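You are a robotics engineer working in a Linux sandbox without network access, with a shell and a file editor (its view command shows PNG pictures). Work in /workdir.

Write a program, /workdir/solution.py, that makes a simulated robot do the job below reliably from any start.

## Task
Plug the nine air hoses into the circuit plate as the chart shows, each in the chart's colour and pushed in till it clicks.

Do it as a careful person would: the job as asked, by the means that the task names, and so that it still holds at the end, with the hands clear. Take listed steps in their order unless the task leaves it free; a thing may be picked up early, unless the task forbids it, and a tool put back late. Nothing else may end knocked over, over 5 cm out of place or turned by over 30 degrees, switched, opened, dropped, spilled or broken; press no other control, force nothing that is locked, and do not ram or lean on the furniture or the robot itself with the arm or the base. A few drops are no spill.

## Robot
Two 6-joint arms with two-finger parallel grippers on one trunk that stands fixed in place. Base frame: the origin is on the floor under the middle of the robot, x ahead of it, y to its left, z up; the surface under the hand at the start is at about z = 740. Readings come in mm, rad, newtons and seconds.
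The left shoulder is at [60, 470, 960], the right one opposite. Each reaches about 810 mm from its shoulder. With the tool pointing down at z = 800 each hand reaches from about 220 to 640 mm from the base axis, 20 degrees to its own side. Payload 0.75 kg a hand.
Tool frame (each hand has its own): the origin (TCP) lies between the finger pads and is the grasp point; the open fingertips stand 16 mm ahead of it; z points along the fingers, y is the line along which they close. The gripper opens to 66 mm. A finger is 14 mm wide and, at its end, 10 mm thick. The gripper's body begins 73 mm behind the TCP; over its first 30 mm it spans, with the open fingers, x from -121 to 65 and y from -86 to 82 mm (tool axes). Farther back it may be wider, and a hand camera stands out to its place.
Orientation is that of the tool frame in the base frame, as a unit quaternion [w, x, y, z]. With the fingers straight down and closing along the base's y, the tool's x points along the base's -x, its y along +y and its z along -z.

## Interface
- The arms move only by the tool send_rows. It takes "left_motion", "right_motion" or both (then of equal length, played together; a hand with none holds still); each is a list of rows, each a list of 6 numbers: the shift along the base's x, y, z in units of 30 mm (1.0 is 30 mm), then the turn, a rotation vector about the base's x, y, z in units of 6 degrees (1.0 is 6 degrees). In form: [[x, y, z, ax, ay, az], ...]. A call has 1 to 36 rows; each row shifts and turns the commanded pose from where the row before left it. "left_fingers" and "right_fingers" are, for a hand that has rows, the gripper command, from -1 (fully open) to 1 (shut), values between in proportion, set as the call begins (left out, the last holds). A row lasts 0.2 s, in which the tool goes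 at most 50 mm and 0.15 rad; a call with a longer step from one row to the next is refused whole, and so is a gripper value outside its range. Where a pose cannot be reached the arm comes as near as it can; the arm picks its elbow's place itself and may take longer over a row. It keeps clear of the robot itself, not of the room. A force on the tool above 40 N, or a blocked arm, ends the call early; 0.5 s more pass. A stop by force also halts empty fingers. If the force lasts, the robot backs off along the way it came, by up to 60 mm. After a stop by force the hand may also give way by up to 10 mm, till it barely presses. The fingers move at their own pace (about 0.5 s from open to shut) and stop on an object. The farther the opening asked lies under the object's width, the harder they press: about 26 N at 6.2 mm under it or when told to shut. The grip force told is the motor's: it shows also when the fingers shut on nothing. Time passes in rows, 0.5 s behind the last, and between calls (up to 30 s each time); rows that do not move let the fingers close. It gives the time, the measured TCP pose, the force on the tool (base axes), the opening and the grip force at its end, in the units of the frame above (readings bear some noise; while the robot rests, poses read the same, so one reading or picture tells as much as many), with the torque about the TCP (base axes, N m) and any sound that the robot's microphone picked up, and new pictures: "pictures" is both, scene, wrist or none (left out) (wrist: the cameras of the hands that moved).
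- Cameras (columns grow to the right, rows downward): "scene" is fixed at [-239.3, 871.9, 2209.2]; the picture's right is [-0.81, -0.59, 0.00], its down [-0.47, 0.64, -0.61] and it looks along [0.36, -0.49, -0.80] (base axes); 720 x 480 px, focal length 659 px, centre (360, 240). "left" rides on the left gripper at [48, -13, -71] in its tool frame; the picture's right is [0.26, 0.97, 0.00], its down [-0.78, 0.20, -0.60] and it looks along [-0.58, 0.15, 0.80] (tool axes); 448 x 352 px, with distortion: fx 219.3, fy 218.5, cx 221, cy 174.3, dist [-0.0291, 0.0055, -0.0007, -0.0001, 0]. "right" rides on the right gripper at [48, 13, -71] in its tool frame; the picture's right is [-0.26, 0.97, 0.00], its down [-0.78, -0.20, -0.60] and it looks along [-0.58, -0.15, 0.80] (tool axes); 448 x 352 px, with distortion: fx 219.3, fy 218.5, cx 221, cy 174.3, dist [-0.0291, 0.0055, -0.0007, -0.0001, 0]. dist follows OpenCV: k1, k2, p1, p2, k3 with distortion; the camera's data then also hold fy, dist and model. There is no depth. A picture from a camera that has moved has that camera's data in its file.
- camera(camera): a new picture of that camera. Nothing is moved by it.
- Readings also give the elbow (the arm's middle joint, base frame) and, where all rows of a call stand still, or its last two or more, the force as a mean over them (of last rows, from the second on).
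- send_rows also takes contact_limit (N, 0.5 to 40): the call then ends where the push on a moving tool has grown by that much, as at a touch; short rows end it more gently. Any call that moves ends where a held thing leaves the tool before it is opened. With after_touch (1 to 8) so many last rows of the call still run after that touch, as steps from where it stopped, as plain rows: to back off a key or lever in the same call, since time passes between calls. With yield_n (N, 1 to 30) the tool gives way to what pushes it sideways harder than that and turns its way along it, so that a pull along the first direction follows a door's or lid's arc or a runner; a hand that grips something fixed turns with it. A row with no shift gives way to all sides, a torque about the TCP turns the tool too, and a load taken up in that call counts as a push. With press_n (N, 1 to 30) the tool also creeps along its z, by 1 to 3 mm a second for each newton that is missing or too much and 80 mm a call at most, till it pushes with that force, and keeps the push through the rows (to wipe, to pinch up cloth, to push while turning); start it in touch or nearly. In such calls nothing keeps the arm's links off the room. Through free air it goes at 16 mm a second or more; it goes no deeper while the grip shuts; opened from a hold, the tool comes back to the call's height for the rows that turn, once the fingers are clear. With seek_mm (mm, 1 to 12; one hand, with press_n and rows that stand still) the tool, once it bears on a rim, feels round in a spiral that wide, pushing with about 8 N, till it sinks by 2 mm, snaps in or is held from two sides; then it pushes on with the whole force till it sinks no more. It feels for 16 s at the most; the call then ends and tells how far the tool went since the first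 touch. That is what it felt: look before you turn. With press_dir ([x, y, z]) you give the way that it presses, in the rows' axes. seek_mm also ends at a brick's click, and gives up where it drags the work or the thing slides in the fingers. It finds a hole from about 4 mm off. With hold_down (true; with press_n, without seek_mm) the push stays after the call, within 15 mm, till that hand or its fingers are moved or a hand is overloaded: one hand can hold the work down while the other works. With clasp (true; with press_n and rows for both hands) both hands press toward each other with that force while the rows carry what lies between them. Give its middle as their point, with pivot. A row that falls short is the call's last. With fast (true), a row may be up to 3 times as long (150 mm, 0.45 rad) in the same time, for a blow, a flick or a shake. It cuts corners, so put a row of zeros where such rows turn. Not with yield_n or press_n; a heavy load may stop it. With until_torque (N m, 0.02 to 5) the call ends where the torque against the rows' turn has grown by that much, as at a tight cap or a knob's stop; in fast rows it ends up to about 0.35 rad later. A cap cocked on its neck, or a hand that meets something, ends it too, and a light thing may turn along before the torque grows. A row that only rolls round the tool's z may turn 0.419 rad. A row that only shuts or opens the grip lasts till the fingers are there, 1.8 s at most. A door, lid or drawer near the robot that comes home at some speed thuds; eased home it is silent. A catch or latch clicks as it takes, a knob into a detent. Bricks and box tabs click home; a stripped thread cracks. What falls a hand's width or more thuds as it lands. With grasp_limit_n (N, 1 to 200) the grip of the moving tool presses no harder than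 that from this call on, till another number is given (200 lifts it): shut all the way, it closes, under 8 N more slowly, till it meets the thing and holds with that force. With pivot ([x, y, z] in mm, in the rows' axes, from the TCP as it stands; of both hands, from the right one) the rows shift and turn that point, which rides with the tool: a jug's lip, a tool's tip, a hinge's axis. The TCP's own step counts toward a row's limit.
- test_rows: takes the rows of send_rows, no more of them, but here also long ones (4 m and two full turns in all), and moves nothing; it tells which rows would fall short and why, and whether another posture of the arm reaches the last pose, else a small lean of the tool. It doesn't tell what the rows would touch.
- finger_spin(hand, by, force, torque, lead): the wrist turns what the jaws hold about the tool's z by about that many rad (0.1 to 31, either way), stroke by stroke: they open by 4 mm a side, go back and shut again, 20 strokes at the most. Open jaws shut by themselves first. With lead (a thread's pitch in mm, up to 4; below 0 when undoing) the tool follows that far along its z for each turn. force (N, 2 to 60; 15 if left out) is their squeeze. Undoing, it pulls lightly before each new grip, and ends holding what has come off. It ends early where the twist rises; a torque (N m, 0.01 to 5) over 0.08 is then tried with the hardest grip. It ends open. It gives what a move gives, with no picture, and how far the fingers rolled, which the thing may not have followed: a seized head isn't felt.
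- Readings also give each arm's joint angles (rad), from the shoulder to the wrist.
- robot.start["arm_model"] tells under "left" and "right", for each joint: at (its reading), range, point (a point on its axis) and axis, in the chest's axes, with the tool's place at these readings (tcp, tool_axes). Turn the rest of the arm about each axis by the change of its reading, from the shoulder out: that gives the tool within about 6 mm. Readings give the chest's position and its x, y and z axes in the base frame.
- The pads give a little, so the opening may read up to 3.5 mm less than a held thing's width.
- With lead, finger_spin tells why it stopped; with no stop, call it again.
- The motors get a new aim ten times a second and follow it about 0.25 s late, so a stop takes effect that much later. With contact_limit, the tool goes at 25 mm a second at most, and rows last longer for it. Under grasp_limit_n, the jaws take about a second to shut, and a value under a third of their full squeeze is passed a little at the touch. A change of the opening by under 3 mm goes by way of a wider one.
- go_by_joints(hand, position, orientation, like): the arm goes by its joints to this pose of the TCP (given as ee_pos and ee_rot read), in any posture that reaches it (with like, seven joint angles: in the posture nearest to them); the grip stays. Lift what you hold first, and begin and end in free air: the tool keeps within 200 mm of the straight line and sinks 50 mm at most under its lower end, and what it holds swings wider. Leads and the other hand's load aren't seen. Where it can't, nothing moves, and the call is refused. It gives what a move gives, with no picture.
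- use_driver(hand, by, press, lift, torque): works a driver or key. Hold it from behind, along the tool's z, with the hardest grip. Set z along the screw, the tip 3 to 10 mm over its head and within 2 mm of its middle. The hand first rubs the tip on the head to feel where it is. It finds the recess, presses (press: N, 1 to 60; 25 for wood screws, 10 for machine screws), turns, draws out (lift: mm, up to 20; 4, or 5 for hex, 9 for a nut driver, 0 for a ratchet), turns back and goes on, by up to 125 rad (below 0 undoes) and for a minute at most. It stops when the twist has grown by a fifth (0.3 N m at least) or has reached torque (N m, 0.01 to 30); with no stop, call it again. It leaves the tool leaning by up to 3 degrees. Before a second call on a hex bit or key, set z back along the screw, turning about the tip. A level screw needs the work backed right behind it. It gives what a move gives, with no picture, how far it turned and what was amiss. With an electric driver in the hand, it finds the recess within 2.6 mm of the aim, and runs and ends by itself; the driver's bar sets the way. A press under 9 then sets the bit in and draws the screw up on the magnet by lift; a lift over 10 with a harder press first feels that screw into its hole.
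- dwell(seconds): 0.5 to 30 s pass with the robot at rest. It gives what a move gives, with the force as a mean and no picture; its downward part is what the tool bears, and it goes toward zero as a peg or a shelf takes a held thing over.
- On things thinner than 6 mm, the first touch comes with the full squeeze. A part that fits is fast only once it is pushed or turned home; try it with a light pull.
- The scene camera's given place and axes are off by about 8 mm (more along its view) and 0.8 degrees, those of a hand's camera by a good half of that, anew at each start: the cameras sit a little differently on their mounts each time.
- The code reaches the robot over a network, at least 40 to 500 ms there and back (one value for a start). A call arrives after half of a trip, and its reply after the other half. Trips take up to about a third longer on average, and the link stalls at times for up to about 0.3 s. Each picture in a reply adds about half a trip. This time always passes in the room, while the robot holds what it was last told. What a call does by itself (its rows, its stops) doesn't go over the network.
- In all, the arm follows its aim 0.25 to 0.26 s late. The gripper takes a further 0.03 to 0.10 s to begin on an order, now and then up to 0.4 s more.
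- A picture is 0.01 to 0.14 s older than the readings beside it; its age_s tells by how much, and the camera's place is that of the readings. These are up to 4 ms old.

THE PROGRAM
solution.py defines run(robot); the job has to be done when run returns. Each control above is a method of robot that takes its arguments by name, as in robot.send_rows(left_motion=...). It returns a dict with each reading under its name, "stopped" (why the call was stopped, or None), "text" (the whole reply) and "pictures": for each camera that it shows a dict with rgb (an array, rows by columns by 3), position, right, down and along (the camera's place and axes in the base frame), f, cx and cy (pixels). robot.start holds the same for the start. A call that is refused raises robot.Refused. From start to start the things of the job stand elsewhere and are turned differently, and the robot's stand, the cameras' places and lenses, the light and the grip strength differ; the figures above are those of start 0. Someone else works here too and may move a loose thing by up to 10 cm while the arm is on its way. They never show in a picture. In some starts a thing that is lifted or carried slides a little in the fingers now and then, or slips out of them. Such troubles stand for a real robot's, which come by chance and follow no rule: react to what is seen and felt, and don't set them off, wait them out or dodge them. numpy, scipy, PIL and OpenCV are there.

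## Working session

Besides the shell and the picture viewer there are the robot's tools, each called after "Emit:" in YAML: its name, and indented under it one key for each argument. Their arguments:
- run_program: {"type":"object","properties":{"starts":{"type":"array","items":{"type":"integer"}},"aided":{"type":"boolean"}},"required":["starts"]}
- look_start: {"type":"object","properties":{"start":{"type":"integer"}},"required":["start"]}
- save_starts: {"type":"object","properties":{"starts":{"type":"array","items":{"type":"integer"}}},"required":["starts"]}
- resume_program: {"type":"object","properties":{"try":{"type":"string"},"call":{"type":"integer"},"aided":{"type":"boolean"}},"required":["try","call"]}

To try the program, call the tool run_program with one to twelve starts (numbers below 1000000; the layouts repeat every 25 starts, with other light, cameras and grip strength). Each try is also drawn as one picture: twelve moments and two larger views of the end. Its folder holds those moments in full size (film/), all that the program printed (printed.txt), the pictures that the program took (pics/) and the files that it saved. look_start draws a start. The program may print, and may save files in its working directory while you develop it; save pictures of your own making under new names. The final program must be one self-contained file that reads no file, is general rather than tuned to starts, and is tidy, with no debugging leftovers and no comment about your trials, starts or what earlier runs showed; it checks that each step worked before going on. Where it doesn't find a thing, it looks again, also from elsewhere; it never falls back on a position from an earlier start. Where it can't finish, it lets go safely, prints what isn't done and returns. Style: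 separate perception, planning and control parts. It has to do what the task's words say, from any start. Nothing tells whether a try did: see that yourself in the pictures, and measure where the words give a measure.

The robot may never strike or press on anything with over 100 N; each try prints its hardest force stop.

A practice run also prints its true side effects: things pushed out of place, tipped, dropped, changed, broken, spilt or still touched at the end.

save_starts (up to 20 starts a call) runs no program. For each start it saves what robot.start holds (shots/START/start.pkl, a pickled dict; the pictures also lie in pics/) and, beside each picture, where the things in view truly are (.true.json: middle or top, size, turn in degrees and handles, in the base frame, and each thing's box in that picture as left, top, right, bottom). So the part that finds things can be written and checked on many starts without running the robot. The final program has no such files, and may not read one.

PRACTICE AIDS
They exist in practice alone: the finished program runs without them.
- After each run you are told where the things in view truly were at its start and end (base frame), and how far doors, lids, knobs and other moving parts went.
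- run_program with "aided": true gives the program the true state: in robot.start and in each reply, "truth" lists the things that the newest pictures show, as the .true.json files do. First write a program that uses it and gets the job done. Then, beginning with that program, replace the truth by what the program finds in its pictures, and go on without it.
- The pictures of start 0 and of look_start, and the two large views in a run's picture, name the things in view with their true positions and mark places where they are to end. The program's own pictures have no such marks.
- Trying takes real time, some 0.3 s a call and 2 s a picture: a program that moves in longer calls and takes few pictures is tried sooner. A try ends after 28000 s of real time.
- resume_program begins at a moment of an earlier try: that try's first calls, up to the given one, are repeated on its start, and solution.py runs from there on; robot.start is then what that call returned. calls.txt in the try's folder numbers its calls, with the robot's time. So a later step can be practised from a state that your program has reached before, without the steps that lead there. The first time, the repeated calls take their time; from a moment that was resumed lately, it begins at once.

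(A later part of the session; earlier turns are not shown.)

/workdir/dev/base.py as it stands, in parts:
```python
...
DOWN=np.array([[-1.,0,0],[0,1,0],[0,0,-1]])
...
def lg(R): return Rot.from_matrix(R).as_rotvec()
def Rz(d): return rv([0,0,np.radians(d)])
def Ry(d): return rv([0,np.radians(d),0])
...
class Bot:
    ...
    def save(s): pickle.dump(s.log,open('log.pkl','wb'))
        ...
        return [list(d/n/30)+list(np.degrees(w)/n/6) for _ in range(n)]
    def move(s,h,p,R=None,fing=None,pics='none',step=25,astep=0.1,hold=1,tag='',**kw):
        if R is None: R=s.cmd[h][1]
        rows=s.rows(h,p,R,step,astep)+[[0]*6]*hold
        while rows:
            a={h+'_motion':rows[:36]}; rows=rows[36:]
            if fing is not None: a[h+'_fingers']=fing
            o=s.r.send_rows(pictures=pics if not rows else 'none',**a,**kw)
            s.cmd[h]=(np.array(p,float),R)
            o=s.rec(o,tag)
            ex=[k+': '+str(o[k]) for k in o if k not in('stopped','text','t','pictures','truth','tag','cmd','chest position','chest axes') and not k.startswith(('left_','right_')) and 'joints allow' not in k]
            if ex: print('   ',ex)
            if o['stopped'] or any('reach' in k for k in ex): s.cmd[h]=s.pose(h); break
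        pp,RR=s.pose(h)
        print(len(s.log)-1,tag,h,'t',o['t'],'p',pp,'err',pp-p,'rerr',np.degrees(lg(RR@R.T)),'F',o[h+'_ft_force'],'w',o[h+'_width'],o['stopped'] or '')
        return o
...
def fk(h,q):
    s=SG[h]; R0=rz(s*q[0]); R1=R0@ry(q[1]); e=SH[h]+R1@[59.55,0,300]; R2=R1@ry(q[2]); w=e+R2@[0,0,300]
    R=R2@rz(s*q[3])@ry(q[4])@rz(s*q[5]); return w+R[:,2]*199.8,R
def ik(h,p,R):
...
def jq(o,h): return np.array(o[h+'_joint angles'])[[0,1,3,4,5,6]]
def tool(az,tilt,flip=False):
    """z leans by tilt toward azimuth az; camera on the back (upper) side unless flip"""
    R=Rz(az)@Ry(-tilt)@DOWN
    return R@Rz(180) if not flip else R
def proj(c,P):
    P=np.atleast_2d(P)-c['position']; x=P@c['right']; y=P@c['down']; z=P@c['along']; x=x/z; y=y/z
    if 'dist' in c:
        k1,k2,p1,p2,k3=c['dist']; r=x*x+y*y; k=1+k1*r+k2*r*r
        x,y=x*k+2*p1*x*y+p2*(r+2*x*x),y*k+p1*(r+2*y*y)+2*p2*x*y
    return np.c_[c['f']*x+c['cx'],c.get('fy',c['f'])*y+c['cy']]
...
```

View /workdir/v/m1.png

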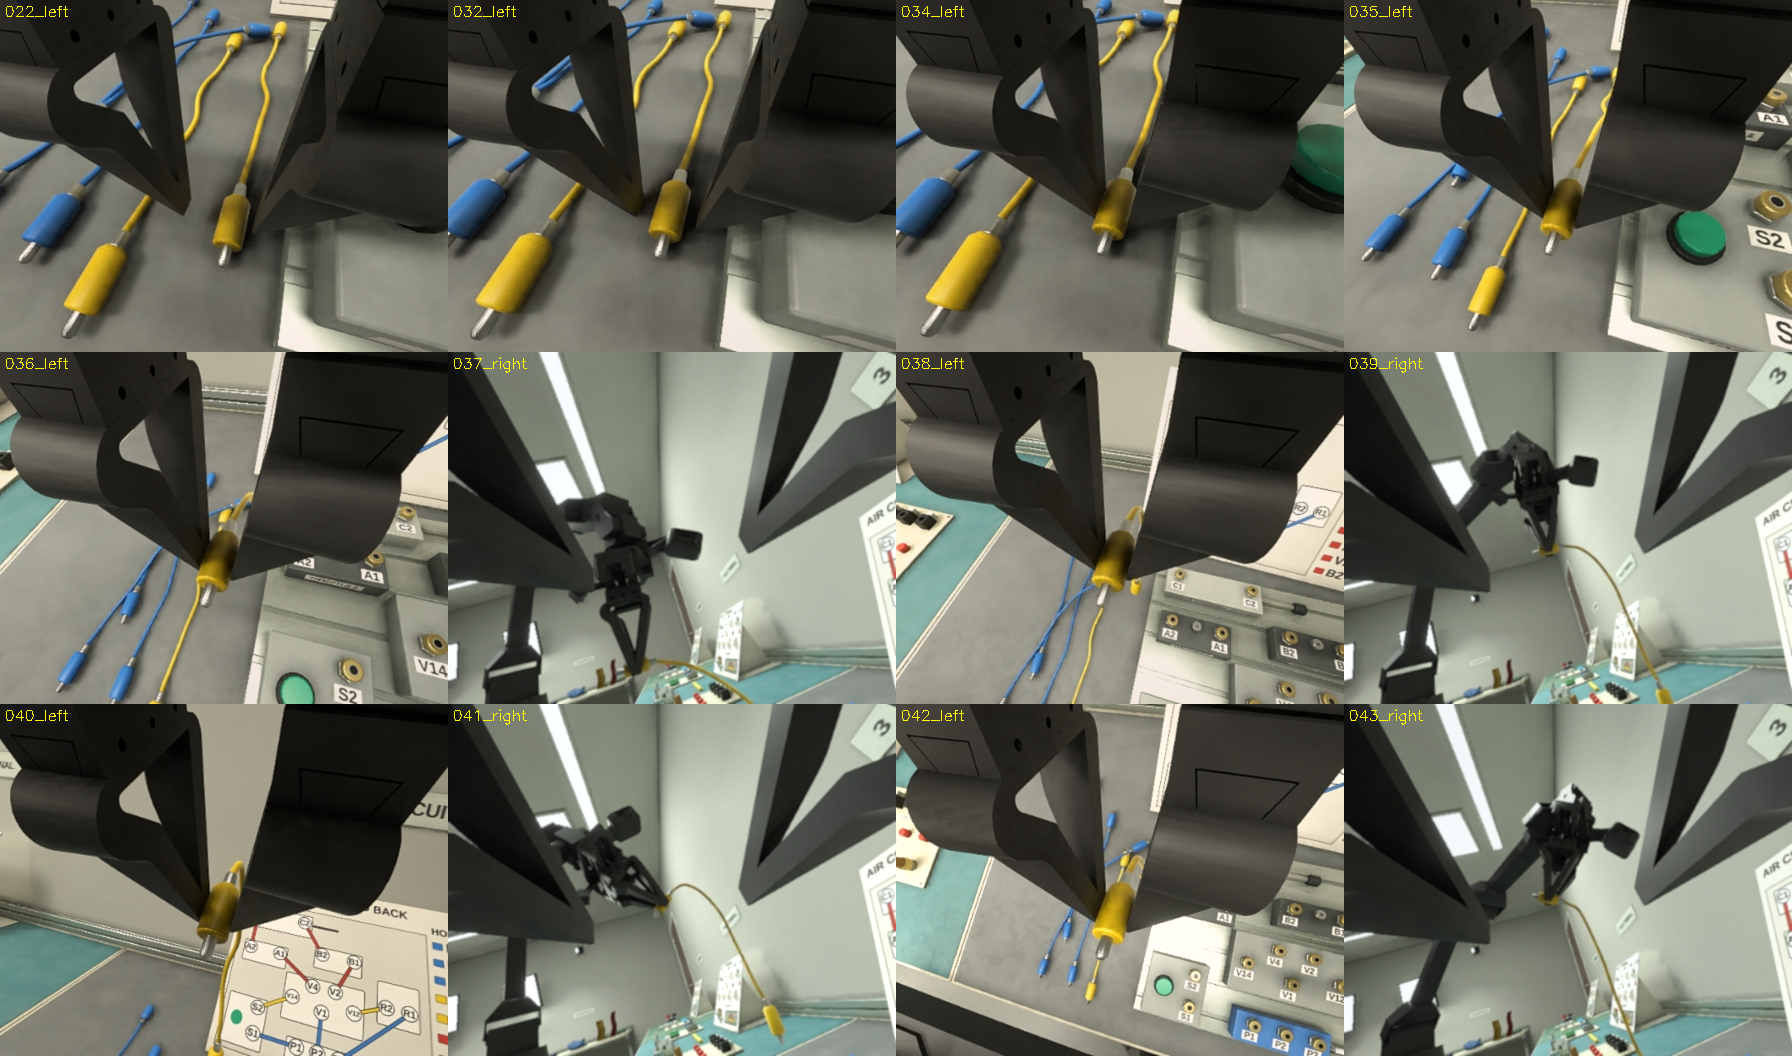

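View /workdir/v/m.png

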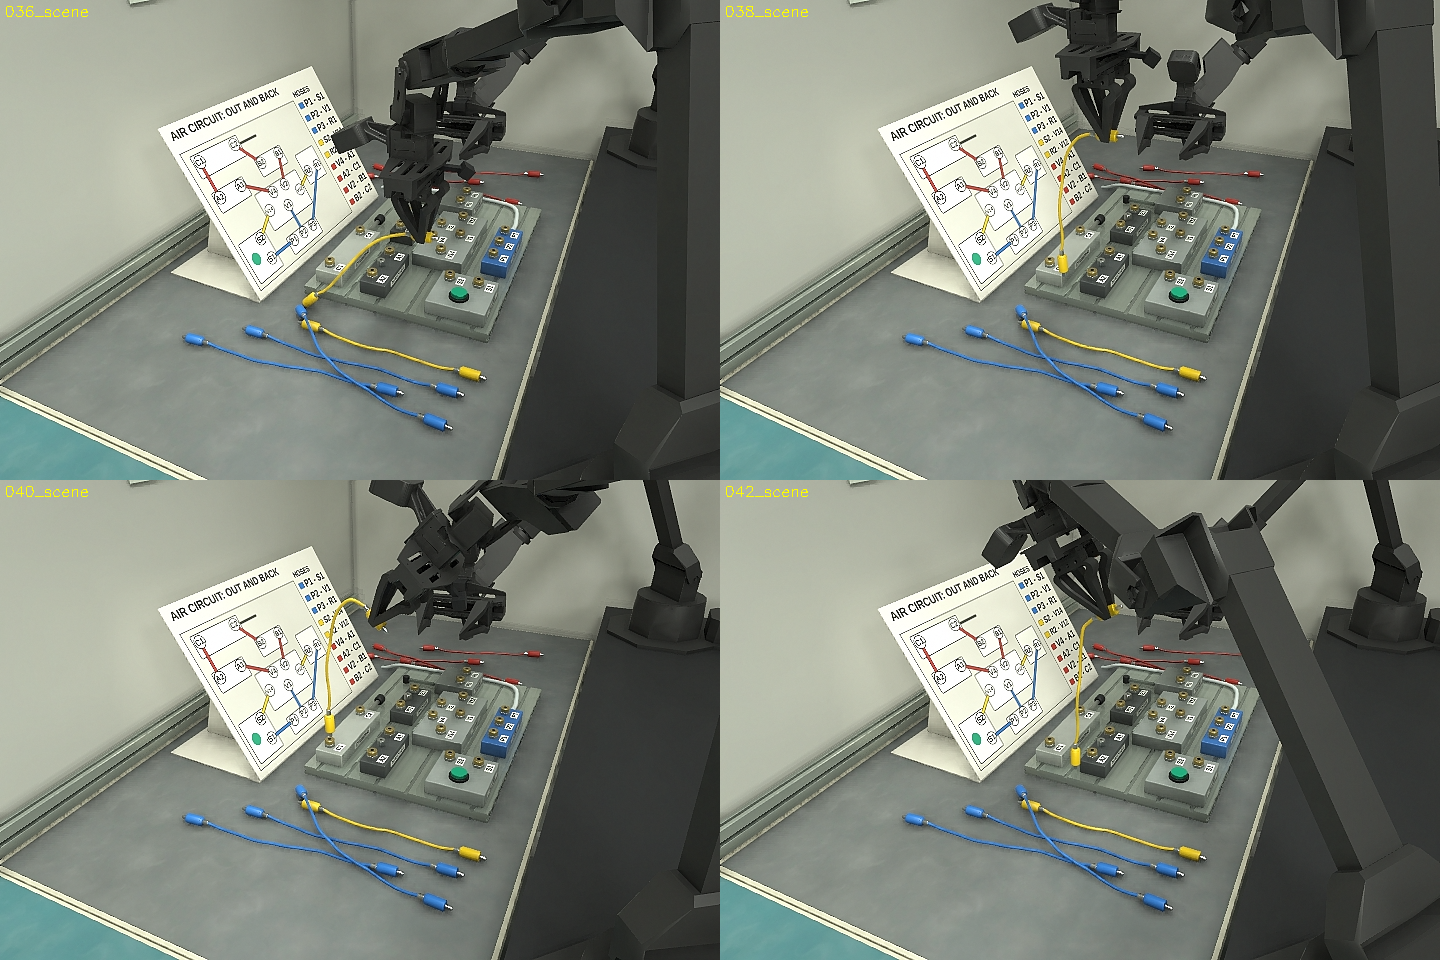

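```bash
cd /workdir; python3 - <<'EOF'
s=open('dev/base.py').read()
a=s.index('def tool('); b=s.index('def proj(')
s=s[:a]+'''def tool(az,tilt,roll=0):
    return Rz(az)@Ry(-tilt)@DOWN@Rz(roll)
'''+s[b:]
s=s.replace("if ex: print('   ',ex)","ex=[e for e in ex if not e.startswith('stops so far')]\n            if ex: print('   ',ex)")
open('dev/base.py','w').write(s)
EOF
cat > dev/e4.py <<'EOF'
def run(robot):
    b=Bot(robot)
    try: go(b)
    finally: b.save()
POSES=[((330,100,930),0,0),((330,20,900),-20,0),((400,60,900),0,0),((380,0,870),-45,10),((300,-40,880),-60,0),((320,-60,870),-20,25),((360,-60,850),-50,30),
((380,-40,840),-55,48),((330,0,840),-20,48),((400,60,840),-85,45),((420,80,850),-45,48),((300,60,840),-60,48),((300,0,930),-50,20),((350,120,900),0,-25),((350,120,900),-90,0),((350,150,900),-90,25),((350,280,900),0,-20),((350,280,830),0,-38),((450,300,930),0,-10)]
def go(b):
    t0=time.time()
    for h,o,s in(('left','right',1),('right','left',-1)):
        b.move(o,[330,-s*400,1000],DOWN,step=40,astep=.14)
        for p,az,t in POSES:
            p=np.array([p[0],s*p[1]-(40 if s<0 else 0),p[2]]); R=tool(s*az,t)
            if not ik(h,p,R): print('skip',p); continue
            b.move(h,p,R,fing=-1,step=40,astep=.14,hold=2,pics='wrist')
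        b.move(h,[330,s*300,950],DOWN,step=40,astep=.14)
    print(t0,time.time()-t0)
EOF
cat dev/base.py dev/e4.py > solution.py; python3 - <<'EOF'
exec(open('/workdir/solution.py').read())
for h,s in(('left',1),('right',-1)):
  for p,az,t in POSES:
    p=np.array([p[0],s*p[1]-(40 if s<0 else 0),p[2]]); print(h,p,az,t,ik(h,p,tool(s*az,t))[:1])
EOF
```

```text
left [330 100 930] 0 0 [array([ 0.94,  0.39,  1.46, -0.  ,  1.29,  0.94])]
left [330  20 900] -20 0 [array([ 1.03,  0.66,  1.11, -0.  ,  1.37,  0.68])]
left [400  60 900] 0 0 [array([ 0.88,  0.69,  1.06, -0.  ,  1.39,  0.88])]
left [380   0 870] -45 10 [array([ 0.99,  0.73,  1.1 , -0.04,  1.14,  0.21])]
left [300 -40 880] -60 0 [array([ 1.13,  0.85,  0.82, -0.  ,  1.46,  0.08])]
left [320 -60 870] -20 25 [array([ 1.22,  0.74,  1.13, -0.39,  1.01,  1.04])]
left [360 -60 850] -50 30 [array([ 1.09,  0.7 ,  1.31, -0.19,  0.63,  0.34])]
left [380 -40 840] -55 48 [array([ 1.03,  0.63,  1.64, -1.  ,  0.06,  1.04])]
left [330   0 840] -20 48 [array([ 1.27,  0.59,  1.72, -1.26,  0.67,  1.9 ])]
left [400  60 840] -85 45 [array([ 0.69,  0.54,  1.78,  1.23,  0.56, -1.8 ])]
left [420  80 850] -45 48 [array([ 0.84,  0.44,  1.97, -2.76,  0.11,  2.8 ])]
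left [300  60 840] -60 48 [array([ 1.04,  0.35,  2.2 , -0.03, -0.24,  0.02])]
left [300   0 930] -50 20 [array([ 1.13,  0.42,  1.47, -0.11,  0.92,  0.31])]
left [350 120 900] 0 -25 [array([0.75, 0.63, 1.23, 0.29, 1.61, 0.71])]
left [350 120 900] -90 0 [array([ 0.88,  0.42,  1.53, -0.  ,  1.19, -0.69])]
left [350 150 900] -90 25 [array([ 0.68,  0.21,  1.93,  0.48,  0.78, -1.2 ])]
left [350 280 900] 0 -20 [array([0.49, 0.29, 1.78, 0.16, 1.39, 0.43])]
left [350 280 830] 0 -38 [array([0.43, 0.6 , 1.64, 0.26, 1.52, 0.33])]
left [450 300 930] 0 -10 [array([0.38, 0.4 , 1.47, 0.07, 1.44, 0.37])]
right [ 330 -140  930] 0 0 [array([0.89, 0.29, 1.62, 0.  , 1.23, 0.89])]
right [330 -60 900] -20 0 [array([0.99, 0.53, 1.33, 0.  , 1.27, 0.64])]
right [ 400 -100  900] 0 0 [array([0.83, 0.58, 1.26, 0.  , 1.3 , 0.83])]
right [380 -40 870] -45 10 [array([ 0.94,  0.61,  1.32, -0.03,  1.04,  0.17])]
right [300   0 880] -60 0 [array([1.1 , 0.69, 1.13, 0.  , 1.32, 0.05])]
right [320  20 870] -20 25 [array([ 1.2 ,  0.61,  1.38, -0.42,  0.9 ,  1.07])]
right [360  20 850] -50 30 [array([ 1.05,  0.59,  1.51, -0.18,  0.53,  0.31])]
right [380   0 840] -55 48 [array([ 0.98,  0.55,  1.8 , -2.88,  0.05,  2.89])]
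right [330 -40 840] -20 48 [array([ 1.24,  0.5 ,  1.89, -1.38,  0.63,  2.03])]
right [ 400 -100  840] -85 45 [array([ 0.61,  0.48,  1.89,  1.28,  0.6 , -1.92])]
right [ 420 -120  850] -45 48 [array([ 0.77,  0.38,  2.09, -0.09, -0.16,  0.08])]
right [ 300 -100  840] -60 48 [array([ 0.97,  0.28,  2.33,  2.95,  0.31, -3.01])]
right [300 -40 930] -50 20 [array([ 1.09,  0.3 ,  1.64, -0.1 ,  0.85,  0.27])]
right [ 350 -160  900] 0 -25 [array([0.69, 0.54, 1.39, 0.27, 1.56, 0.64])]
right [ 350 -160  900] -90 0 [array([ 0.82,  0.32,  1.68,  0.  ,  1.14, -0.75])]
right [ 350 -190  900] -90 25 [array([ 0.59,  0.14,  2.02,  0.51,  0.79, -1.31])]
right [ 350 -320  900] 0 -20 [array([0.4 , 0.24, 1.86, 0.14, 1.37, 0.35])]
right [ 350 -320  830] 0 -38 [array([0.35, 0.56, 1.71, 0.21, 1.5 , 0.26])]
right [ 450 -340  930] 0 -10 [array([0.3 , 0.35, 1.54, 0.05, 1.42, 0.28])]
```

```bash
cd /workdir; python3 - <<'EOF'
s=open('dev/base.py').read()
s=s.replace("""        rows=s.rows(h,p,R,step,astep)+[[0]*6]*hold
""","""        rows=(s.jrows(h,p,R,step,astep) if kw.pop('joint',False) else s.rows(h,p,R,step,astep))+[[0]*6]*hold
""")
s=s.replace("""    def move(s""","""    def jrows(s,h,p,R,step,astep):
        p0,R0=s.cmd[h]; q0=ik(h,p0,R0)[0]; q1=ik(h,p,R)[0]
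        n=int(np.ceil(max(1,np.linalg.norm(p-p0)/step,np.abs(q1-q0).max()/.2)))
        while True:
            P=[fk(h,q0+(q1-q0)*i/n) for i in range(n+1)]
            rows=np.array([list((b[0]-a[0])/30)+list(np.degrees(lg(b[1]@a[1].T))/6) for a,b in zip(P,P[1:])])
            if np.linalg.norm(rows[:,:3],axis=1).max()*30<step*1.1 and np.radians(np.linalg.norm(rows[:,3:],axis=1).max()*6)<astep: return rows.tolist()
            n+=1
    def move(s""")
open('dev/base.py','w').write(s)
EOF
cat > dev/e4.py <<'EOF'
def run(robot):
    b=Bot(robot)
    try: go(b)
    finally: b.save()
POSES=[((330,100,930),0,0),((330,20,900),-20,0),((400,60,900),0,0),((380,0,870),-45,10),((300,-40,880),-60,0),((320,-60,870),-20,25),((360,-60,850),-50,30),
((380,-40,850),-25,48),((330,0,850),-20,48),((320,60,850),0,45),((300,0,930),-50,20),((400,60,850),-85,45),((330,40,850),-95,48),((350,120,900),-90,0),((350,120,900),0,-25),((350,280,900),0,-20),((350,280,830),0,-38),((450,300,930),0,-10)]
def go(b):
    t0=time.time()
    for h,o,s in(('left','right',1),('right','left',-1)):
        b.move(o,np.array([330,-s*400,1000]),DOWN,step=40,astep=.14,joint=True)
        for p,az,t in POSES:
            p=np.array([p[0],s*p[1]-(40 if s<0 else 0),p[2]]); R=tool(s*az,t)
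            if not ik(h,p,R): print('skip',p); continue
            b.move(h,p,R,fing=-1,step=40,astep=.14,hold=2,pics='wrist',joint=True)
    print(t0,time.time()-t0)
EOF
cat dev/base.py dev/e4.py > solution.py
```

```text
(no output)
```

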